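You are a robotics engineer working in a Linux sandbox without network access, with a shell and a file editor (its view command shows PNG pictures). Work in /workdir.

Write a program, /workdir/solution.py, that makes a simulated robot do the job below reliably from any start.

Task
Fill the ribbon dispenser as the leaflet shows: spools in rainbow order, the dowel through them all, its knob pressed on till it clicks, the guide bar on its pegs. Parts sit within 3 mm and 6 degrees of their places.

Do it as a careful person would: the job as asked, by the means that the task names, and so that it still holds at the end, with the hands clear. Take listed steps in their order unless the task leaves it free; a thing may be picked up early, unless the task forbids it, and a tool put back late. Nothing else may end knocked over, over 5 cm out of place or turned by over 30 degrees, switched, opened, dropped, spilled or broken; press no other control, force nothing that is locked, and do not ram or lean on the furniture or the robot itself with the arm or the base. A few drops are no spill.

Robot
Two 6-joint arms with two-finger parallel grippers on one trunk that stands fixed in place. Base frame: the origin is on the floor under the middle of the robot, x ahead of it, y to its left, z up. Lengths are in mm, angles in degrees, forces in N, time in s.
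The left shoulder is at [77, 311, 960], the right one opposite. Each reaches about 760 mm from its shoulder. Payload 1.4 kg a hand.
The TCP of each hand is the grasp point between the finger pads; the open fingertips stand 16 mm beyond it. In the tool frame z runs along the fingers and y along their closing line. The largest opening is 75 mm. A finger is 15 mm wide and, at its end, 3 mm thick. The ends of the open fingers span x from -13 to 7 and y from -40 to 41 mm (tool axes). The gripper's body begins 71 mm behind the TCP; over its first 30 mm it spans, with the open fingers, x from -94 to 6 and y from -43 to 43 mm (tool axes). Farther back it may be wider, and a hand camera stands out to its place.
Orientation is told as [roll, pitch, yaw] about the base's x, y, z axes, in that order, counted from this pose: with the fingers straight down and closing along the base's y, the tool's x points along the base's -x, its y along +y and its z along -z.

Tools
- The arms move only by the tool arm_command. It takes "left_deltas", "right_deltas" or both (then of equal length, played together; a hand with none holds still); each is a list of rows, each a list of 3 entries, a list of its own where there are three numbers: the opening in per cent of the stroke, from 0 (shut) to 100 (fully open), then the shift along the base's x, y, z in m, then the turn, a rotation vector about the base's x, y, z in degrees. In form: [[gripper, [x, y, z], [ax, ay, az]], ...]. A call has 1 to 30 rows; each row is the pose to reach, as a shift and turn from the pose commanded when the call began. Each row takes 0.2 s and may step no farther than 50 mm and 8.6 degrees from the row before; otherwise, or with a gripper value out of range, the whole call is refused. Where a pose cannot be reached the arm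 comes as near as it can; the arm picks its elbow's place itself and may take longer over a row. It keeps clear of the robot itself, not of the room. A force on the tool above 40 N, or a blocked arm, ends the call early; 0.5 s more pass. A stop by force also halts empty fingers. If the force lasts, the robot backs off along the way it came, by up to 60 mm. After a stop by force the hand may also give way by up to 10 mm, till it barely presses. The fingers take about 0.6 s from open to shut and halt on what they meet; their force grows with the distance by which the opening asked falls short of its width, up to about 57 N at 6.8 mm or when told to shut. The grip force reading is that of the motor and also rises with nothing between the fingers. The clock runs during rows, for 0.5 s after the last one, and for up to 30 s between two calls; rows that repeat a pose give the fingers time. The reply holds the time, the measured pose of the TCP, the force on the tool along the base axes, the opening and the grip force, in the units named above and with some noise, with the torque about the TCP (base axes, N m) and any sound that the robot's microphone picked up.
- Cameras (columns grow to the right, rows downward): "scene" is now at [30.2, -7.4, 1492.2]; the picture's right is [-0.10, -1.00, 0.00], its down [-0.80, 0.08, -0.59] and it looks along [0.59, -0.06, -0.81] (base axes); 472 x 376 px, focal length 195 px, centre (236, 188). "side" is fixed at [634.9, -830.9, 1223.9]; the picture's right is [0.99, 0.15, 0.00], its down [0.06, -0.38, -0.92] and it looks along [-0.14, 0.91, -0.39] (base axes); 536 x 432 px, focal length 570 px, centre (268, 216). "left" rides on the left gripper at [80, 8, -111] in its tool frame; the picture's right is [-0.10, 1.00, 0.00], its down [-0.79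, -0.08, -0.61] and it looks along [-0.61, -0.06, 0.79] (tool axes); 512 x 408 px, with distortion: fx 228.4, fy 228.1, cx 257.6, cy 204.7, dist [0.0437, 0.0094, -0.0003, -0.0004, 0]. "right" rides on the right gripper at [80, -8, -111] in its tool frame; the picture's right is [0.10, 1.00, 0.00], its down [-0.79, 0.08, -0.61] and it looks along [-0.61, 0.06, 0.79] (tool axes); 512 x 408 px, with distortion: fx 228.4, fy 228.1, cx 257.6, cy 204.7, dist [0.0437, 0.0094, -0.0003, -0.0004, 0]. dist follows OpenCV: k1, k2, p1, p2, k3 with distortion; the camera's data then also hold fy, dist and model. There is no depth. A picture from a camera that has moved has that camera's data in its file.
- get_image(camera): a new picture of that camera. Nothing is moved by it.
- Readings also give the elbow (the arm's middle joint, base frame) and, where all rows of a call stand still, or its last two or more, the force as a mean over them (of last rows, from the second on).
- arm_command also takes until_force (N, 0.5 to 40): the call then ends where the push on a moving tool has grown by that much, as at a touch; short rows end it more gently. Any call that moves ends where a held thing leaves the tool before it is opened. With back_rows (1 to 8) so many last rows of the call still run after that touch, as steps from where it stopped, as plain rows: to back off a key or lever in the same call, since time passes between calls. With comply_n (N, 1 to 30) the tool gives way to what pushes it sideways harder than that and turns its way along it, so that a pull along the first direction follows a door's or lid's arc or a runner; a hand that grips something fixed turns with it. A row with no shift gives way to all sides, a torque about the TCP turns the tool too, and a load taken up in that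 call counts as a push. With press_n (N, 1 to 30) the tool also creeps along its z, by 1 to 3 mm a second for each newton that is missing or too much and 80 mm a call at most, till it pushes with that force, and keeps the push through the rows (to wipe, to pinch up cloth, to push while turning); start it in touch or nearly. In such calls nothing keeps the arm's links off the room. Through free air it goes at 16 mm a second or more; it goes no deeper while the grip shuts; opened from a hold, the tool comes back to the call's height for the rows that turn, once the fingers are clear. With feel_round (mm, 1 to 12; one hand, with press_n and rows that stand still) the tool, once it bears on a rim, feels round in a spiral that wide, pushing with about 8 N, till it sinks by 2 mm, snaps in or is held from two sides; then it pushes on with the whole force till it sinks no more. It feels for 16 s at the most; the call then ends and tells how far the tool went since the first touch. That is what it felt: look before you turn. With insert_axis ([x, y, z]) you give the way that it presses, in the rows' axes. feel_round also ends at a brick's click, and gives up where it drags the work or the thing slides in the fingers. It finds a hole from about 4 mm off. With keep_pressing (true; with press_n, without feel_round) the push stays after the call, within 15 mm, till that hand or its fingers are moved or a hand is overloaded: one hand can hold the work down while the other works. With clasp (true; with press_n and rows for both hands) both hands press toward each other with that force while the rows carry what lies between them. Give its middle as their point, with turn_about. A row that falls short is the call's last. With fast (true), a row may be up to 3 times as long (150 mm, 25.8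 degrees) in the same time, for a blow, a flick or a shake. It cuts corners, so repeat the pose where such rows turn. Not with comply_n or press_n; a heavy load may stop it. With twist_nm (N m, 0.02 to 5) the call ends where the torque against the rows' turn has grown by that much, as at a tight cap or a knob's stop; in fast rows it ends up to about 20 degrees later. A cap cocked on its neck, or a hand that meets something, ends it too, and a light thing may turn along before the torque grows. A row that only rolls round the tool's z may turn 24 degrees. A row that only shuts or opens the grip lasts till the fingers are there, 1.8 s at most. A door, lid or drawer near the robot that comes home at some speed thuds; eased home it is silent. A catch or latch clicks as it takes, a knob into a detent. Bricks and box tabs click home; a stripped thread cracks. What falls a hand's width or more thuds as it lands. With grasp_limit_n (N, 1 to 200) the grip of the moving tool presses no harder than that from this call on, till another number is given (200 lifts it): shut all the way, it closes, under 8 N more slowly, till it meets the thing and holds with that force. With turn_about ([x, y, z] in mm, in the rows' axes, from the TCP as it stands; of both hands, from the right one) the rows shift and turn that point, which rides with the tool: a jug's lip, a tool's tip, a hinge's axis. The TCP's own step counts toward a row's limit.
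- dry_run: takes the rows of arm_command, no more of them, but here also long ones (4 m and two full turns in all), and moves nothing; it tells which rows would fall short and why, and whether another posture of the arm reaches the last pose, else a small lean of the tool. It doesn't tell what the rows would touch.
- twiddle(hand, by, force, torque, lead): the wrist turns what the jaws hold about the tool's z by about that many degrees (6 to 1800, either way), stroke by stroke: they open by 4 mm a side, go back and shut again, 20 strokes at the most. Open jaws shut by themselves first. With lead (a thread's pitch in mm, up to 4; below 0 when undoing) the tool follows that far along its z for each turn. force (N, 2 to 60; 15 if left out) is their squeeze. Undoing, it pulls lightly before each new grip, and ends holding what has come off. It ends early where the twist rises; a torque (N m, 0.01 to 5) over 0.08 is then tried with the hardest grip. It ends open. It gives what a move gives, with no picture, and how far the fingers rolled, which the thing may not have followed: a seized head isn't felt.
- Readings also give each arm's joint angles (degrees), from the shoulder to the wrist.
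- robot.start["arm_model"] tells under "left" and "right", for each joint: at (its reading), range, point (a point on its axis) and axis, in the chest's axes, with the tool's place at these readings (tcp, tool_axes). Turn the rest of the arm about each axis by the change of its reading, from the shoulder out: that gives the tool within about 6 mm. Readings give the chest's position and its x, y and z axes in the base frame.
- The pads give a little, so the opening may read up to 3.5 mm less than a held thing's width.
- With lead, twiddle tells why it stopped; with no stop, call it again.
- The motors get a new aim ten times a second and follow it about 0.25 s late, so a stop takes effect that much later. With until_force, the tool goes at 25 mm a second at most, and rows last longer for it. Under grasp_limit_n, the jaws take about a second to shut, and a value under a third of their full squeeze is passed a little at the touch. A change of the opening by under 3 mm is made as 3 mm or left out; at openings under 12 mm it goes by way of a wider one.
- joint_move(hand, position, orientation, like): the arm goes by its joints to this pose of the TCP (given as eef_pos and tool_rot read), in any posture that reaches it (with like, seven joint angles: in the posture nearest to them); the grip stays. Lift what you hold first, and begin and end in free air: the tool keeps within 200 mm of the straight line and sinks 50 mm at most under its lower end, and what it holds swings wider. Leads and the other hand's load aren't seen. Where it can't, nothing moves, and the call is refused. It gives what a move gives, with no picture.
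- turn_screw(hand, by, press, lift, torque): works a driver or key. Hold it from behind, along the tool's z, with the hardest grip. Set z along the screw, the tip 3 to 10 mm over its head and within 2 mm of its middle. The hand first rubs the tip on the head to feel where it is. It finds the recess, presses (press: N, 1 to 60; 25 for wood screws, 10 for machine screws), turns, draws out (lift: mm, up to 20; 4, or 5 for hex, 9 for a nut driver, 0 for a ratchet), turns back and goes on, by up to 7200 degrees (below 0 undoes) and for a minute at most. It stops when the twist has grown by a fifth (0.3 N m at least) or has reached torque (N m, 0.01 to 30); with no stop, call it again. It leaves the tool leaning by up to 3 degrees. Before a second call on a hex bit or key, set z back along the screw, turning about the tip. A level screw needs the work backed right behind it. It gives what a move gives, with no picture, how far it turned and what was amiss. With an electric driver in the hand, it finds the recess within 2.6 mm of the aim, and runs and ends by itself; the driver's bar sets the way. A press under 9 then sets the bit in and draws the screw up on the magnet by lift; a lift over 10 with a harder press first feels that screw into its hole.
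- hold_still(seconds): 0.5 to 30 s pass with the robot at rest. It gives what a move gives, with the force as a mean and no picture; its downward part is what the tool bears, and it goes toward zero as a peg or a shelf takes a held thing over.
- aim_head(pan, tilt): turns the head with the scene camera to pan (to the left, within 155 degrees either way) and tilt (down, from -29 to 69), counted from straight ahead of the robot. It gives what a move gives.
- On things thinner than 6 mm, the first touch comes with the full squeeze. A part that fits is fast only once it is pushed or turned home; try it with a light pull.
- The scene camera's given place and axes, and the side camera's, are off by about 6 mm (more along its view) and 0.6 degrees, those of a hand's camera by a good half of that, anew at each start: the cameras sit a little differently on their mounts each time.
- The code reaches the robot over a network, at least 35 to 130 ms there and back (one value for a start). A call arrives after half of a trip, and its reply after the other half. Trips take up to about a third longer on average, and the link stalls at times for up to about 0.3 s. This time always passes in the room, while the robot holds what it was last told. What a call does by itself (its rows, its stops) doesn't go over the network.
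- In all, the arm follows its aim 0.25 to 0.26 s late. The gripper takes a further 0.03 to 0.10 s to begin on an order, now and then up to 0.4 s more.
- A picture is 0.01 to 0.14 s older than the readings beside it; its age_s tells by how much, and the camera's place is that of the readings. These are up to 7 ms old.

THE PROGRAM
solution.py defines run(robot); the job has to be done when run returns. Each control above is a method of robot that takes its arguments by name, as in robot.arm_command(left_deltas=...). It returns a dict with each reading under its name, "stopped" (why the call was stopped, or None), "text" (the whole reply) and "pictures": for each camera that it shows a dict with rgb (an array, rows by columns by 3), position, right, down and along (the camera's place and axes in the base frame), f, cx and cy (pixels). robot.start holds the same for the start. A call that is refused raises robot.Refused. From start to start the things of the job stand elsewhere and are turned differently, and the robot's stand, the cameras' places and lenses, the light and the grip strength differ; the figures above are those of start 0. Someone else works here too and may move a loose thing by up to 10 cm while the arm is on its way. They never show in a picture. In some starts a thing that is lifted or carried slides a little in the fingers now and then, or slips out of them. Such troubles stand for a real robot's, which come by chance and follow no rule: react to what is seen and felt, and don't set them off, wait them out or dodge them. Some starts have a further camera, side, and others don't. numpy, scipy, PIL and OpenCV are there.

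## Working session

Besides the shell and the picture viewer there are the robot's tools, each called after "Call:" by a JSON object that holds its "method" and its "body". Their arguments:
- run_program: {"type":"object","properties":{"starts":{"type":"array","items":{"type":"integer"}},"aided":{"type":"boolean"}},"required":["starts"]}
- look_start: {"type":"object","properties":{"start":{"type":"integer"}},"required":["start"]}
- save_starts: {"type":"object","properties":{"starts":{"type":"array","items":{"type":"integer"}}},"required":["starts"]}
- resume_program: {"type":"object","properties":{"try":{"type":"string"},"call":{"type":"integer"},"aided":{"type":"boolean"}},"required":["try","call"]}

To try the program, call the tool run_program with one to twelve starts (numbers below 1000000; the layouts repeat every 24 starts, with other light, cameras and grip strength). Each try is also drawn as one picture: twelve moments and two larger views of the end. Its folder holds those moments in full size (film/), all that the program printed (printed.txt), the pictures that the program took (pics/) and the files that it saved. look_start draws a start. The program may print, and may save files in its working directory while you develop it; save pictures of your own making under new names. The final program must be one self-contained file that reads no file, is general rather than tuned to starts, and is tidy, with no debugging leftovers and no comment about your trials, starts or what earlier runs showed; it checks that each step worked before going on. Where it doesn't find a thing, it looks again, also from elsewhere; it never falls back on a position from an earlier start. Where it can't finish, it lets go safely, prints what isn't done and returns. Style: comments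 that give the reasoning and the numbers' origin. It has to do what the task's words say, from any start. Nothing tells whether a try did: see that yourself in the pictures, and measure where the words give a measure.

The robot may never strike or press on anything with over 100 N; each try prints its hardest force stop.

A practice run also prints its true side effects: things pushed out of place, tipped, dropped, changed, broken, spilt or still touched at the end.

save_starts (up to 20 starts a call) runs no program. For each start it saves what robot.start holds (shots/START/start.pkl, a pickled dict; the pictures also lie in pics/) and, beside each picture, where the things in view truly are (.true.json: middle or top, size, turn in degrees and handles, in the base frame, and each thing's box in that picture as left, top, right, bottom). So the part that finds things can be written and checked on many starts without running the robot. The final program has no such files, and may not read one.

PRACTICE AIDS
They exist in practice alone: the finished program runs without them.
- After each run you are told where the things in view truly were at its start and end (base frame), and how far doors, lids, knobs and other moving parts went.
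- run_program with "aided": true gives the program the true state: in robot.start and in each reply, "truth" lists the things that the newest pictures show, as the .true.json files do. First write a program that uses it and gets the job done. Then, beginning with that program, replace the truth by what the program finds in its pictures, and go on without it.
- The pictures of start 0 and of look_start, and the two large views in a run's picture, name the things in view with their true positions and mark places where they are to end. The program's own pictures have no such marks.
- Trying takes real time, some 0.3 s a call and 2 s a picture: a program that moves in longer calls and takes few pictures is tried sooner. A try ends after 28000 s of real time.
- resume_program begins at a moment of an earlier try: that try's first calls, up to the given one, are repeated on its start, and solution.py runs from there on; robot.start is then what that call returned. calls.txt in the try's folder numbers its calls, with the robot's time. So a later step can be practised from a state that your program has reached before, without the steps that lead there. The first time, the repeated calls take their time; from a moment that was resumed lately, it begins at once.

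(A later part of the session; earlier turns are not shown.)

```bash
cd /workdir; ls; ls s x; wc s/*; cat s/i_job.py
```

```text
armfit.py
ba.pkl
ba.py
ba2.pkl
build.py
cams.pkl
core.py
crop.py
dev.py
devmodels.py
ed.py
fake.py
kin0.py
layouts.pkl
mont.py
old
pics
plan.py
res.py
rp.py
runs
s
shots
solution.py
src
start0
t.py
t2.py
t3.py
tab.py
top.py
v.py
x
s:
a_base.py
b_shapes.py
c_picture.py
d_world.py
e_rig.py
f_room.py
g_grasps.py
h_hands.py
i_job.py

x:
all1.py
all2.py
collect.py
dev.py
dowel.py
log.py
spools.py
   185   1060   7349 s/a_base.py
   242   1744  12760 s/b_shapes.py
   128    972   7290 s/c_picture.py
   456   3479  27319 s/d_world.py
   119    745   6444 s/e_rig.py
   162   1169   9315 s/f_room.py
   187   1589  12175 s/g_grasps.py
   333   2024  16714 s/h_hands.py
   401   2257  19501 s/i_job.py
  2213  15039 118867 total
# ------------------------------------------------------------------------------------------ job

STEPS = [*RAINBOW, 'dowel', 'knob', 'bar']
# How far the dowel is from home when its tip meets the near end plate, and when the shoulder behind
# the tip meets the near and the far one. The knob meets the tip 12 mm from home, the bar its pegs 9.7.
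TIP_MEETS, SHOULDER_MEETS = 196, (184, 10)


class Job(Hands):
    """The leaflet's steps."""

    def __init__(self, robot):
        super().__init__(robot)
        self.clicked = False

    def off_home(self, name):
        """How many mm and degrees a part is from its place in the cradle."""
        place = inv(HOMES[name]) @ self.world.between('cradle', name)
        tilt = angle(place[:3, 0] * (1 if name in ('dowel', 'knob') else np.sign(place[0, 0])), X)
        return norm(place[:3, 3]), max(tilt, angle(place[:3, 2], Z) if name == 'bar' else 0)

    def in_place(self, name):
        """A spool that isn't down in its slot lies on a divider, which is 19 mm higher."""
        world = self.world
        if name == 'knob':
            return self.clicked
        if name not in world.parts or world.misses[name] or world.carrier(name) in SIDE:
            return False
        return (np.array(self.off_home(name)) < ((6, 9) if name in RAINBOW else (2.5, 4))).all()

    def seating(self, hand):
        """The rating and the best of the load's like poses in the cradle, for the way in which it is held."""
        ratings, seats = self.planner.settings(hand, self.world.load(hand), self.planner.present_grasp(hand), [OTHER[hand]], 2)
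        return ratings[0], seats[0]

    def seat_for(self, hand):
        rating, seat = self.seating(hand)
        if rating == -np.inf:
            raise Failed(f'the {self.world.load(hand)} can not be put in as it is held')
        return seat

    def pick(self, name, putters=tuple(SIDE)):
        """Gets a part into a hand that can put it in, by way of the table if need be. Returns the hand."""
        self.empty_hands(name)
        for _ in range(3):
            hand = self.world.carrier(name)
            if hand not in SIDE:
                hand = self.fetch(name, putters)
            if hand in putters and self.seating(hand)[0] > -np.inf:
                return hand
            self.set_down(hand, putters)
        raise Failed(f'no grasp serves to put the {name} in')

    def carrying(self, hand, place):
        """The tool's pose that brings its load to a pose in the cradle's frame."""
        return self.world.pose('cradle') @ place @ self.world.between(self.world.load(hand), hand)

    def doubt_in_cradle(self, name, point):
        """The covariance of a part's point along the cradle's axes."""
        world, axes = self.world, self.world.between('cradle', name)[:3, :3]
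        return axes @ world.doubt(lambda x: inv(world.pose('cradle', x)) @ world.pose(name, x) @ shift(point)) @ axes.T

    def watch(self, eye, name, point, on_part, on_cradle, busy):
        """The idle hand looks at a fit, across the direction in which a point of the part is least sure.
        It stays where it is if that will do, and goes elsewhere if the picture tells nothing."""
        world = self.world
        spreads, axes = np.linalg.eigh(self.doubt_in_cradle(name, point))
        axis, weight = world.pose('cradle')[:3, :3] @ axes[:, -1], np.clip(2 * np.sqrt(spreads[-1]) - 0.8, 0, 1.5)
        groups = [apply(world.pose(name), on_part), apply(world.pose('cradle'), on_cradle)]
        for staying in (0.45, -0.5, -1):
            def liking(q, rays):
                way = norm(q - world.q[eye])
                return staying * (way < 1 + 20 * (staying < 0)) - way / 800 - weight * (rays @ axis) ** 2

            self.travel(eye, self.viewpoint(eye, groups, 190, liking, busy)[0])
            if 'cradle' in self.study(self.rig.picture(eye), ('cradle', name)):
                return
        self.confirm('cradle', False)

    # The spools.

    def lay_spool(self, name):
        world, hand = self.world, self.pick(name)
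        seat = self.seat_for(hand)
        # On the way down it keeps to the middle between the end plate and its neighbours.
        slot = seat[0, 3]
        walls = [-PLATE[0] - 11.1, PLATE[0] + 11.1] + [HOMES[spool][0, 3] for spool in RAINBOW if self.in_place(spool)]
        aside = sum(min([34] + [side * (wall - slot) for wall in walls if side * (wall - slot) > 0]) * side for side in (-1, 1)) / 2

        def goal(x=aside, z=BORE[2] + 64):
            return self.carrying(hand, moved(seat, [x, 0, z - seat[2, 3]]))

        self.approach(hand, 'cradle', goal)
        seat = self.seat_for(hand)
        self.slide(hand, goal(aside, BORE[2] + 25))
        self.look(hand, 'cradle', name)
        if abs(aside) > 1:
            self.slide(hand, goal(0, BORE[2] + 24))
        self.slide(hand, goal(0, seat[2, 3]), 8)
        world.put(name, 'cradle', moved(world.pose(name), (HOMES[name] - world.between('cradle', name))[2, 3] * Z), spread(2, 4))
        world.nudge('cradle', 1, 0.5)
        self.let_go(hand, world.opening[hand] + 7)
        self.confirm(name, self.look(hand, name))

    # The dowel.

    def dowel_out(self):
        """How far the dowel still has to go."""
        return self.world.between('cradle', 'dowel')[0, 3] - HOMES['dowel'][0, 3]

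    def pin_dowel(self):
        """The holes that the dowel has entered leave it only so much play."""
        world, out = self.world, self.dowel_out()
        for x, entered in zip((87, -87), SHOULDER_MEETS):
            def in_hole(state):
                return shift(-BORE) @ inv(world.pose('cradle', state)) @ world.pose('dowel', state) @ shift((x - 102 - out) * X)

            if out < entered + 9:
                world.pin(in_hole, [1000] + [0.5 if out < entered - 2 else 1.2] * 2)

    def watch_dowel(self, hand, seat, to):
        """Looks at the dowel from where the idle hand won't be in the way till it is `to` from home.
        Returns how far out it is."""
        world, out = self.world, self.dowel_out()
        outside = np.outer([1, 0.8, 0.4], -np.clip(out + 5, 14, 204) * X) + 5 * seat[2, :3]
        busy = [world.readings_for(hand, self.carrying(hand, moved(seat, at * X))) for at in (out, to)]
        self.watch(OTHER[hand], 'dowel', DOWEL_TIP * X * (out > TIP_MEETS - 3), outside, [[87, 11, 68], [30, 11, 65], [-20, 11, 65]], busy)
        self.pin_dowel()
        return self.dowel_out()

    def start_dowel(self, hand):
        """Puts the tip, which is 3.5 mm slimmer than the hole, into the near end plate."""
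        world, seat, tip = self.world, self.seat_for(hand), DOWEL_TIP * X

        def goal(out, up=0):
            return self.carrying(hand, moved(seat, [out, 0, up]))

        self.look(hand, 'dowel')
        self.come(hand, goal(230, 30))
        self.look(hand, 'dowel')
        self.watch_dowel(hand, seat, 200)
        for _ in range(4):
            self.slide(hand, goal(TIP_MEETS + 10))
            for _ in range(3):
                self.look(hand, 'dowel')
                self.watch_dowel(hand, seat, 170)
                if np.trace(self.doubt_in_cradle('dowel', tip)[1:, 1:]) < 0.9 ** 2:
                    break
            self.slide(hand, goal(TIP_MEETS + 5), 4)
            self.trim(hand, goal(TIP_MEETS + 5), apply(world.between(hand, 'dowel'), [tip]), 1.5)
            self.slide(hand, goal(TIP_MEETS - 7), 3, 15)
            world.add_doubt('cradle', spread([3, 1.5, 0], [0, 0, 1.5]))
            if self.watch_dowel(hand, seat, 130) < TIP_MEETS - 3:
                return
        raise Failed('the tip did not find the hole')

    def work_in(self, hand, catch, centring):
        """Works the dowel's square shoulder past the edge that it meets at `catch`. The cradle slides at under 1 N,
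        so a plain push would only shove it. A sway that dies away leaves the cradle in line with the dowel;
        then a slow nod under a light push finds the height."""
        before = catch + 2.5 - self.dowel_out()
        legs = [(2, [before, 0, 0, 0, 0, 0])]
        legs += [(2, [before, 0, 0, 0, 0, (-1) ** i * sway]) for i, sway in enumerate(np.arange(2.4, 0.7, -0.2))] * centring
        legs += [(2, [before, 0, 0, 0, 0, 0]), (4, [before - 5, 0, 0, 0, -1.2, 0]), (12, [before - 7, 0, 0, 0, 1.2, 0]),
                 (12, [before - 8.5, 0, 0, 0, -1.2, 0]), (3, [before - 9.5, 0, 0, 0, 0, 0])]
        self.wiggle(hand, self.world.tool(hand)[:3, 3], course(*legs))

    def push_dowel(self, hand, end):
        """Pushes it in by stages till it is `end` from home. After each stage a look tells whether the
        dowel went in or took the cradle along."""
        world, (near, far) = self.world, SHOULDER_MEETS
        seat = HOMES['dowel'] @ turn(twist_of(world.between('cradle', 'dowel'))[3] * X)
        for to, catch in ((near - 6, near), (125, None), (75, None), (26, None), (far + 5, None), (far - 6, far), (0, None)):
            to = max(to, end)
            for tried in range(6):
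                before = self.dowel_out()
                if before < to + (4.5 if to else 1.5):
                    break
                if catch or tried:
                    self.work_in(hand, catch or before, bool(catch))
                else:
                    self.slide(hand, self.carrying(hand, moved(seat, (to or -1) * X)), min(2 + (before - to) / 8, 8), 15)
                world.add_doubt('cradle', spread([2 + (before - to) / 5, 1.5, 0], [0, 0, 1.5]))
                self.watch_dowel(hand, seat, max(to - 60, 0))
            else:
                raise Failed(f'the dowel is stuck {self.dowel_out():.0f} mm short')

    def leave_dowel(self, hand):
        """Let go, it sinks by its play in the holes."""
        world, out = self.world, self.dowel_out()
        world.put('dowel', 'cradle', world.pose('cradle') @ moved(HOMES['dowel'], [out, 0, -0.7]), spread([1.5, 0.3, 0.3], 0.15 if out < 9 else 1))
        self.let_go(hand, world.opening[hand] + 10)
        self.look(hand, 'dowel')

    def take_head(self, hands, then, push=0):
        """Grips the head of the dowel that lies in the cradle, fit for some motions or a push. Returns the hand."""
        world, grasps, options = self.world, GRASPS['dowel'][0], []
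        for hand in hands:
            ratings, poses = self.planner.takings(hand, 'dowel', grasps, [OTHER[hand]] * (not push), then, -push * world.pose('cradle')[:3, 0])
            ratings = ratings - grasps.costs
            options.append((ratings.max(), hand, poses[ratings.argmax()]))
        rating, hand, grasp = max(options, key=lambda option: option[0])
        if rating == -np.inf:
            raise Failed("no grasp for the dowel's head")
        if not push:
            self.park(OTHER[hand])
        self.close_on(hand, 'dowel', grasps.width, grasp)
        self.hold(hand, 'dowel')
        world.nudge('cradle', 1.5, 1.5)
        self.look(hand, 'cradle')
        self.pin_dowel()
        return hand

    def thread_dowel(self, name):
        """Goes on from wherever the dowel is. Where the fingers that brought it would meet the end plate,
        it is left sticking out, and the next round takes it by its head."""
        world, hand = self.world, self.world.carrier(name)
        if hand == 'cradle':
            self.empty_hands()
            self.locate(name)
            hand = self.take_head(SIDE, [(shift(-self.dowel_out() * world.pose('cradle')[:3, 0]), [])])
        elif hand not in SIDE or not self.engagement(hand) or self.dowel_out() > TIP_MEETS - 3:
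            hand = self.pick(name)
            self.start_dowel(hand)
        short = self.planner.shortfall(self.planner.present_grasp(hand))[0]
        self.push_dowel(hand, max(short, 26) if short > 3 else 0)
        self.leave_dowel(hand)

    def swing(self, target):
        """Slides the cradle over the table to a pose, by the dowel's head."""
        world = self.world
        self.empty_hands()
        way = arc(world.pose('cradle'), target, 8)
        if self.planner.bar_in_way(way):
            self.set_down(self.fetch('bar', SIDE), SIDE, way)
        hand = self.take_head(SIDE, [(T @ inv(way[0]), ['cradle']) for T in way[[3, 7]]])
        held = world.between('cradle', hand)
        try:
            # The joints trail by 7 mm under the drag; the hand then goes back to where the cradle has got to.
            self.go(hand, paced(hand, self.path_through(hand, arc(world.pose('cradle'), target, 20) @ held), 8, 2.5), 30)
            self.rig.relax(hand)
        finally:
            T = world.tool(hand) @ inv(held)
            world.put('cradle', 'table', turn(turn_of(T) * Z, [*T[:2, 3], TABLE_Z]), spread([3, 3, 0.05], [0.02, 0.02, 3]))
            self.room.admit('cradle')
            self.look(hand, 'cradle')
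            self.leave_dowel(hand)
        self.confirm('cradle', self.inspect('cradle'))

    # The knob.

    def knob_out(self):
        """How far the knob still has to go on the dowel."""
        return -204 - self.world.between('dowel', 'knob')[0, 3]

    def slip_knob_on(self, hand, goal):
        """Its hole is hardly wider than the tip. Under a light push it is drawn up and down across the tip,
        each time a little further aside, till it drops on."""
        world = self.world
        for aside in (0, 0.8, -0.8, 1.8, -1.8):
            self.slide(hand, goal(14), 3, 15)
            self.trim(hand, goal(14), np.zeros((1, 3)), 1)
            legs = [(3, 0, -3.5), (3, 6, -3.5), (10, 8, 3.5), (10, 9, -3.5), (3, 9, 0)]
            self.wiggle(hand, world.tool(hand)[:3, 3], course(*[(rows, [x, aside, z, 0, 0, 0]) for rows, x, z in legs]))
            world.add_doubt('cradle', spread([3, 1.5, 0], [0, 0, 1.5]))
            for eye in SIDE:
                self.look(eye, 'cradle')
                self.pin_dowel()
            if self.knob_out() < 10:
                return
        raise Failed('the knob did not find the tip')

    def squeeze(self, hand):
        """Both hands push toward each other, ever harder till the click is heard. Under that load the arms
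        bend beyond their readings, so nothing is learnt from pictures meanwhile."""
        world, rig = self.world, self.rig
        rests, axis = dict(world.q), world.pose('cradle')[:3, 0]

        def press(force):
            return rig.press(rests, {hand: force * axis, OTHER[hand]: -force * axis})

        rig.heard = ''
        for force in np.arange(3, 31, 2.5):
            stopped = press(force)
            self.clicked = 'snap' in rig.heard or 'click' in rig.heard
            if stopped or self.clicked or self.knob_out() > 6:  # on the tip, it slides home to within 2 mm freely
                break
        rests = dict(world.q) if self.knob_out() > 6 else rests
        while force > 0 and not stopped:
            force = max(force - 4, 0)
            stopped = press(force)

    def press_knob(self, name):
        """One hand holds the dowel's head, which would else slide out, and the other presses."""
        world = self.world
        hand, place = self.planner.pressing()
        if not np.allclose(place, world.pose('cradle')):
            self.swing(place)
        if self.dowel_out() > 3.5:
            self.fit('dowel')
        other, seat = OTHER[hand], self.seat_for(self.pick(name, [hand]))

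        def goal(out, up=0):
            return self.carrying(hand, moved(seat, [-out, 0, up - 0.7]))

        self.approach(hand, 'cradle', lambda: goal(40, 25))
        self.slide(hand, goal(26))
        self.look(hand, name)
        for _ in range(3):
            self.watch(other, name, 10 * X, [12 * X, 7 * X + 11 * seat[2, :3]], [[-102, 11, 41], [-87, 11, 68], [-30, 11, 65]], [])
            if np.trace(self.doubt_in_cradle(name, 10 * X)) < 0.7 ** 2:
                break
        self.take_head([other], [], PRESS)
        try:
            self.look(hand, name)
            self.slide(hand, goal(16), 4)
            self.look(hand, name)
            self.slip_knob_on(hand, goal)
            self.squeeze(hand)
            if not self.clicked:
                self.withdraw(hand)
                raise Failed('no click was heard')
            world.put(name, 'cradle', world.pose('cradle') @ HOMES[name], spread(1.5, 2))
            self.let_go(hand, 32)
        finally:
            world.nudge('cradle', 2, 1)
            self.look(other, 'cradle')
            self.leave_dowel(other)
        self.look(hand, name)

    # The bar.

    def set_bar(self, name):
        world, hand = self.world, self.pick(name)
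        seat, holes = self.seat_for(hand), np.array([[-70, 0, 0], [70, 0, 0]])

        def goal(up):
            return self.carrying(hand, moved(seat, up * Z))

        def height():
            self.watch(OTHER[hand], name, holes[0], [[x, 0, 10] for x in (-80, -50, 50, 80)], [[x, 11, 68] for x in (-87, 0, 87)],
                       [world.readings_for(hand, goal(0))])
            return (world.between('cradle', name) - HOMES[name])[2, 3]

        self.approach(hand, 'cradle', lambda: goal(60))
        self.slide(hand, goal(16))
        for _ in range(3):
            self.look(hand, name)
            height()
            if np.trace(self.doubt_in_cradle(name, holes[0])) < 0.6 ** 2:
                break
        for tried in range(5):
            self.slide(hand, goal(13), 3)
            self.trim(hand, goal(13), apply(world.between(hand, name), holes), 0.8)
            self.slide(hand, goal(4), 2, 15)
            if tried:
                rows = np.arange(56)
                phase, radius = rows * 2 * np.pi / 14, np.minimum(rows / 8, 1) * np.linspace(5, 2, 56)
                self.wiggle(hand, world.pose(name)[:3, 3], np.c_[radius * np.cos(phase), radius * np.sin(phase), -np.minimum(rows, 4),
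                                                                 0 * rows, 0 * rows, 0.6 * np.sin(2.7 * phase)])
            world.nudge('cradle', 1 + tried, 1)
            self.look(hand, name)
            if height() < 7:
                break
        else:
            raise Failed('the bar did not find its pegs')
        self.slide(hand, goal(-2), 2, 15)
        world.put(name, 'cradle', world.pose(name), spread(1.5, 2))
        self.let_go(hand, 24)
        self.confirm(name, self.look(hand, name))

    # The whole.

    def persist(self, what, step, done):
        """Repeats a step till it has worked. Each round starts from what is known then."""
        for _ in range(8):
            if done():
                return
            try:
                self.locate('cradle')
                step()
            except Failed as why:
                print(f'{what}: {why}')
        if not done():
            raise Failed(f'{what}: given up')

    def fit(self, name):
        world, step = self.world, {'spool': self.lay_spool, 'dowel': self.thread_dowel, 'knob': self.press_knob, 'bar': self.set_bar}[kind(name)]
        self.persist(name, lambda: step(name), lambda: self.in_place(name))
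        if name in RAINBOW:
            world.put(name, 'cradle', world.pose('cradle') @ HOMES[name], spread([0.6, 0.3, 0.3], 1.5))

    def near(self, place):
        """Whether the cradle is well within the 50 mm and 30 degrees that a thing may end from its place."""
        off = twist_of(inv(place) @ self.world.pose('cradle'))
        return norm(off[:3]) < 35 and norm(off[3:]) < 20

    def begin(self):
        for picture in list(self.rig.pictures.values()):
            self.study(picture)
        self.persist('the parts', lambda: self.search(list(SHAPES)), lambda: all(map(self.world.knows, SHAPES)))
```

```bash
cd /workdir; cat s/h_hands.py
```

```text
# ---------------------------------------------------------------------------------------- hands

# Places on the table within the arms' reach, for keeping track of a search.
SPOTS = np.array([(x, y, TABLE_Z + 20.0) for x in range(120, 800, 30) for y in range(-600, 900, 30)])


# The way out of the cradle for each kind of part, and how far along it the part is free.
EXITS = {'spool': (Z, 58), 'dowel': (X, 202), 'knob': (-X, 15), 'bar': (Z, 13)}


def course(*legs):
    """Rows on straight legs from zero. A leg is its number of rows and the twist at its end."""
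    ends = [np.zeros(6)] + [np.array(end, float) for _, end in legs]
    return np.vstack([np.linspace(a, b, rows + 1)[1:] for (rows, _), a, b in zip(legs, ends, ends[1:])])


class Hands:
    """Moving, looking, gripping and letting go."""

    def __init__(self, robot):
        self.rig = Rig(robot)
        self.world = self.rig.world
        self.room = Room(self.world)
        self.planner = Planner(self.room)
        self.unseen = np.ones(len(SPOTS))

    # Moving.

    def go(self, hand, path, give=7.0):
        """Follows a path, and returns by how many mm the hand fell short. The arm yields some 5 mm for
        each newton, so falling short by more than `give` means that it has met something."""
        world = self.world
        give += 12 * (self.rig.adrift[hand] == 3)
        stopped = self.rig.follow(hand, path)
        for holder in SIDE:
            if (load := world.load(holder)) and world.opening[holder] < 3:
                world.lose(load)
                raise Failed(f'the {load} slipped out of the {holder} hand')
        short = norm((tool_at(hand, path[-1]) - tool_at(hand, world.q[hand]))[:3, 3])
        if stopped:
            raise Failed(f'the {hand} hand was stopped ({stopped})')
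        if short > give:
            self.rig.relax(hand)
            raise Failed(f'the {hand} hand was held up {short:.0f} mm short')
        return short

    def path_through(self, hand, poses):
        """The readings for poses that begin at the present one. The joints' slack follows their way."""
        way = self.world.way[hand]
        last = self.rig.ways(hand, self.world.readings_for(hand, poses, way))[-1]
        path = self.world.readings_for(hand, poses, np.linspace(way, last, len(poses)))
        if leeway(path[-1]) < -1:
            raise Failed(f'the {hand} hand is at the end of its reach')
        return path

    def slide(self, hand, T, step=12.0, give=7.0):
        """Straight to a pose, by so many mm a row."""
        return self.go(hand, paced(hand, self.path_through(hand, line(self.world.tool(hand), T, 12)), step, step / 3), give)

    def engagement(self, hand):
        """How deep the hand's load is in the cradle, on the dowel or on the pegs; 0 if it is free."""
        name = self.world.load(hand)
        if not name:
            return 0
        (axis, free), off = EXITS[kind(name)], (self.world.between('cradle', name) - HOMES[name])[:3, 3]
        return max(free - off @ axis, 0) if norm(np.cross(off, axis)) < 20 else 0

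    def free_hands(self):
        return [hand for hand in SIDE if not self.engagement(hand)]

    def withdraw(self, hand):
        """Takes the load back the way it came."""
        world, depth = self.world, self.engagement(hand)
        if depth:
            axis = world.pose('cradle')[:3, :3] @ EXITS[kind(world.load(hand))][0]
            self.slide(hand, moved(world.tool(hand), (depth + 10) * axis), 6, 15)

    def travel(self, hand, q):
        if np.abs(q - self.world.q[hand]).max() > 1.5:
            self.withdraw(hand)
            self.go(hand, self.room.route(hand, q), 12)

    def come(self, hand, T):
        """To a pose, by whatever way is free."""
        q = self.world.readings_for(hand, T)
        if leeway(q) < -1:
            raise Failed(f'the {hand} hand is at the end of its reach')
        self.travel(hand, q)

    def park(self, hand):
        self.travel(hand, PARKED[hand])

    def trim(self, hand, T, points, within):
        """Brings points of the tool's frame to where the pose T puts them, to within so many mm."""
        world, bias = self.world, 0
        for _ in range(5):
            if norm(apply(world.tool(hand), points) - apply(T, points)).max() < within:
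                return
            q = world.readings_for(hand, T)
            self.rig.shake(hand, q + bias)
            bias = np.clip(bias + 0.5 * (q - world.q[hand]), -0.3, 0.3)

    def wiggle(self, hand, pivot, twists):
        """Moves the tool by twists, one a row, about a point and along the cradle's axes."""
        frame = pose(self.world.pose('cradle')[:3, :3], pivot)
        return self.go(hand, self.path_through(hand, frame @ twist(twists) @ inv(frame) @ self.world.tool(hand)), 15)

    # Looking.

    def study(self, picture, wanted=()):
        world = self.world
        seen = world.study(picture, wanted)
        if sum(world.carrier(name) == 'cradle' for name in seen) > 2:  # the spools in it tell where it is
            seen.add('cradle')
            world.misses['cradle'] = 0
        if 'cradle' in seen and world.carrier('dowel') == 'cradle':  # and it tells where the hidden dowel is
            seen.add('dowel')
        for name in seen:
            if world.carrier(name) == 'table':
                self.room.admit(name)
        spots = apply(inv(world.camera(picture.hand)), SPOTS)
        self.unseen *= 1 - 0.7 * (picture.sees(spots) & (norm(spots) < 550))
        return seen

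    def look(self, hand, *wanted):
        """Takes a picture, and tells whether it shows all that is wanted."""
        return set(wanted) <= self.study(self.rig.picture(hand), wanted)

    def in_view(self, hand, q, points):
        """For each posture and point: is the point in the clear part of the picture, and how far is it?"""
        sights = apply(inv(self.world.tool(hand, q=q)), points) - LENS[hand][:3, 3]
        slopes = sights[..., :2] / np.maximum(sights[..., 2:], 1)
        return (slopes[..., 0] < 0) & (slopes[..., 0] > -0.62) & (np.abs(slopes[..., 1]) < 0.9), norm(sights)

    def search(self, names):
        """Looks over the table till the parts are found: first around where they were, or near the others."""
        world = self.world
        self.unseen[:] = np.maximum(self.unseen, 0.5 * any(name in world.parts for name in names))
        for turn_ in range(16):
            missing = [name for name in names if not world.knows(name)]
            if not missing:
                return
            lost = [name for name in missing if name in world.parts]
            hints = [world.pose(name)[:2, 3] for name in lost or world.parts] or [(450, 100)]
            near = np.exp(-0.5 * (norm(SPOTS[:, None, :2] - hints).min(1) / (70 + 15 * turn_ if lost else 170)) ** 2)
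            weights, options = self.unseen ** 2 * (near + 0.002), []
            for hand, target in itertools.product(self.free_hands(), world.random.choice(SPOTS, 4, p=weights / weights.sum())):
                q = self.room.views(hand, target, 260, 420)
                q = q[self.room.clearance_at(hand, q) > 25] if len(q) else q
                if len(q):
                    T = world.tool(hand, q=q)
                    clear, far = self.in_view(hand, q, SPOTS)
                    # Steep views part the spools of a row best. The unknown is kept 110 mm below the gripper.
                    steep = np.clip((T[:, 2, 3:] - TABLE_Z + 100) / far - 0.45, 0, 0.35)
                    centres, radii = self.room.balls(hand, T, STROKE, self.room.held(hand))
                    gain = (clear * (far < 520) * steep) @ weights * ((centres[..., 2] - radii).min(1) > TABLE_Z + 110)
                    gain *= (0.4 if world.load(hand) else 1) / (1 + norm(q - world.q[hand]) / 300)
                    options.append((gain.max(), hand, q[gain.argmax()]))
            gain, hand, q = max(options, key=lambda option: option[0], default=(0, None, None))
            if gain > 0:
                self.travel(hand, q)
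                self.look(hand, *(missing if turn_ > 7 else lost))
        missing = [name for name in names if not world.knows(name)]
        if missing:
            raise Failed('not found: ' + ', '.join(missing))

    def viewpoint(self, hand, groups, near, liking, busy=()):
        """The posture with the freest sight of some groups of points, and its worth, to which liking(q, rays)
        adds. It keeps clear of the other arm's coming postures, `busy`."""
        world, other, points = self.world, OTHER[hand], np.vstack(groups)
        rooms = [self.room] + [self.room.supposing(other, posture) for posture in busy]
        scene = {name: entry for name, entry in world.scene().items() if name != hand}

        def best_of(q, count):
            eyes = apply(world.tool(hand, q=q), LENS[hand][:3, 3])
            clear, distance = self.in_view(hand, q, points)
            for i, point in enumerate(points):
                rays, arm = unit(eyes - point), arm_balls(other, world.q[other]) - point
                reach = np.clip(rays @ arm.T, 0, distance[:, i, None])
                clear[:, i] &= cast(point + 4 * rays.mean(0), rays, scene)[0] > distance[:, i] - 10
                clear[:, i] &= norm(reach[..., None] * rays[:, None] - arm).min(1) > ARM_RADIUS
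            shares = [group.mean(1) for group in np.split(clear, np.cumsum([len(group) for group in groups[:-1]], dtype=int), 1)]
            # From under 35 degrees the parts stand against things that have no model, not against the mat.
            rays = unit(points.mean(0) - eyes)
            worth = np.mean(shares, 0) + 0.5 * np.min(shares, 0) - np.abs(distance.mean(1) - near) / 500
            worth += liking(q, rays) - 5 * np.maximum(rays[:, 2] + 0.57, 0) - 0.3 * np.maximum(3 - leeway(q), 0)
            order = np.argsort(-worth)[:80]
            q, worth = q[order], worth[order] - sum(0.1 * np.maximum(24 - room.clearance_at(hand, q[order]), 0) for room in rooms)
            order = np.argsort(-worth)[:count]
            return q[order], worth[order]

        q, worth = best_of(np.vstack([world.q[hand], self.room.views(hand, points.mean(0), near - 30, near + 170)]), 8)
        for degrees in (8, 4):
            q, worth = best_of(np.vstack([q, q.repeat(40, 0) + world.random.normal(0, degrees, (40 * len(q), 6))]), 5)
        return q[0], worth[0]

    def inspect(self, name, hand=None, like=None):
        """Looks closely at a part, if possible from a posture like the given one. Tells whether it was seen."""
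        world, options = self.world, []
        points = np.array([world.pose(name)[:3, 3]]) + (45 * Z if name == 'cradle' else 0)
        for hand in [hand] if hand else self.free_hands():
            near = world.q[hand] if like is None else like
            q, worth = self.viewpoint(hand, [points], 220, lambda q, rays: -norm(q - near) / 200 - 0.4 * rays[:, 2])
            options.append((worth - 0.4 * bool(world.load(hand)), hand, q))
        _, hand, q = max(options, key=lambda option: option[0])
        self.travel(hand, q)
        return self.look(hand, name)

    def locate(self, name):
        """Makes sure of a part that was missed: by a closer look, or else by a search."""
        world = self.world
        if world.misses[name] == 1 and world.carrier(name) not in SIDE and not self.inspect(name):
            world.lose(name)
        self.search([name])

    def approach(self, hand, name, goal):
        """To the pose goal(), which depends on a part, and a look at that part. If the arm's errors there are
        still unsure by over 3 mm, it first looks from further off."""
        world = self.world
        q = world.readings_for(hand, goal())
        if np.trace(world.doubt(lambda x: inv(world.tool(hand, x, q)) @ world.pose(name, x))) > 4 ** 2:
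            self.confirm(name, self.inspect(name, hand, q))
        self.come(hand, goal())
        self.confirm(name, self.look(hand, name))

    def confirm(self, name, seen):
        if not seen:
            self.world.misses[name] += 1
            raise Failed(f'the {name} was not seen where it was expected')

    # Gripping.

    def close_on(self, hand, name, width, grasp):
        """Grips a part; `grasp` is the tool's pose in the part's frame."""
        world, rig = self.world, self.rig

        def goal(back=50):
            return world.pose(name) @ grasp @ shift(-back * Z)

        def gap(opening):
            return self.room.clearance(hand, np.array([goal(back) for back in (0, 20, 50)]), opening, None, [name], 6.0).min()

        openings = [min(width + extra, STROKE) for extra in (22, 16, 12, 9, 6)]
        rig.grip[hand] = max(openings, key=lambda opening: min(gap(opening), (opening - width) / 2))
        self.approach(hand, name, goal)
        for back in (22, 0):
            off = twist_of(inv(world.tool(hand)) @ goal(back + 25))
            if norm(off[:3]) > 15 or norm(off[3:]) > 10 or gap(width + 6) < -0.5:
                raise Failed(f'the {name} lies otherwise than planned')
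            self.slide(hand, goal(back))
            if back:
                self.look(hand, name)
        self.trim(hand, goal(0), np.zeros((1, 3)), 3)
        if abs(rig.set_grip(hand, 0) - width + 1.5) > 3.5:
            felt = world.opening[hand]
            self.let_go(hand, width + 8)
            world.nudge(name, 5, 8)
            raise Failed(f'the fingers shut to {felt:.0f} mm on the {name}')

    def hold(self, hand, name):
        """From now on the part rides on the hand. The pads have centred it and turned it parallel to them."""
        world = self.world
        place = world.between(hand, name)
        if name == 'bar':
            across = np.cross(place[:3, 1], Y) * np.sign(place[1, 1])
        else:
            across = np.cross(place[:3, 0], place[:3, 0] * [1, 0, 1])
        pinch = apply(place, (inv(place)[:3, 3] @ X) * X)
        place = shift(pinch * [1, 0, 1]) @ turn(np.degrees(across)) @ shift(-pinch) @ place
        lever = np.eye(6)
        lever[:3, 3:] = np.radians(np.cross(np.eye(3), place[:3, 3] - pinch * [1, 0, 1])).T
        world.put(name, hand, world.tool(hand) @ place, along(place, lever @ spread([1.5, 0.3, 1.5], [0.6, 2, 0.6]) @ lever.T))

    def get_clear(self, hand, first):
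        """Moves by a short first leg, which frees the hand, and then on by 33 mm: in the same direction
        if there is room and reach for that, else up and aside."""
        world, start = self.world, self.world.tool(hand)
        free = moved(start, first)
        onward = [33 * unit(first), 33 * Z, *(33 * Z + 30 * turns(Z, range(0, 360, 45))[:, :3, 0])]

        def ease(way):
            q = world.readings_for(hand, way[4:])
            return min(self.room.clearance_at(hand, q).min(), leeway(q).min(), 2)

        way = max((np.vstack([line(start, free, 3), line(free, moved(free, by), 8)]) for by in onward), key=ease)
        self.go(hand, paced(hand, self.path_through(hand, way), 12, 4), 9)

    def take(self, hand, name, width, grasp):
        self.close_on(hand, name, width, grasp)
        self.hold(hand, name)
        self.get_clear(hand, 12 * Z)

    def let_go(self, hand, opening):
        self.rig.set_grip(hand, opening)
        self.get_clear(hand, -15 * self.world.tool(hand)[:3, 2])

    def fetch(self, name, putters):
        """Takes a part, if possible so that one of the putters can put it in. Returns the hand."""
        self.locate(name)
        rating, hand, width, grasp = self.planner.best_grasp(name, putters)
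        if rating == -np.inf:
            self.world.misses[name] = 1
            raise Failed(f'no grasp for the {name}')
        self.park(OTHER[hand])
        self.take(hand, name, width, grasp)
        return hand

    def set_down(self, hand, putters=tuple(SIDE), berths=()):
        """Puts the load down for a while."""
        world, name = self.world, self.world.load(hand)
        self.withdraw(hand)
        self.look(hand, name)
        place = self.planner.resting_place(hand, putters, berths)

        def goal(up):
            return moved(place, up * Z) @ world.between(name, hand)

        if OTHER[hand] in self.free_hands():
            self.park(OTHER[hand])
        self.come(hand, goal(45))
        self.look(hand, name)
        self.slide(hand, goal(12))
        self.slide(hand, goal(-1), 4, 12)
        world.put(name, 'table', moved(world.pose(name), (place - world.pose(name))[2, 3] * Z), along(place, spread([3, 3, 0.5], [1, 1, 4])))
        self.let_go(hand, world.opening[hand] + 8)
        self.confirm(name, self.look(hand, name))

    def empty_hands(self, but=None):
        for hand in SIDE:
            if self.world.load(hand) not in (None, but):
                self.set_down(hand)
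```

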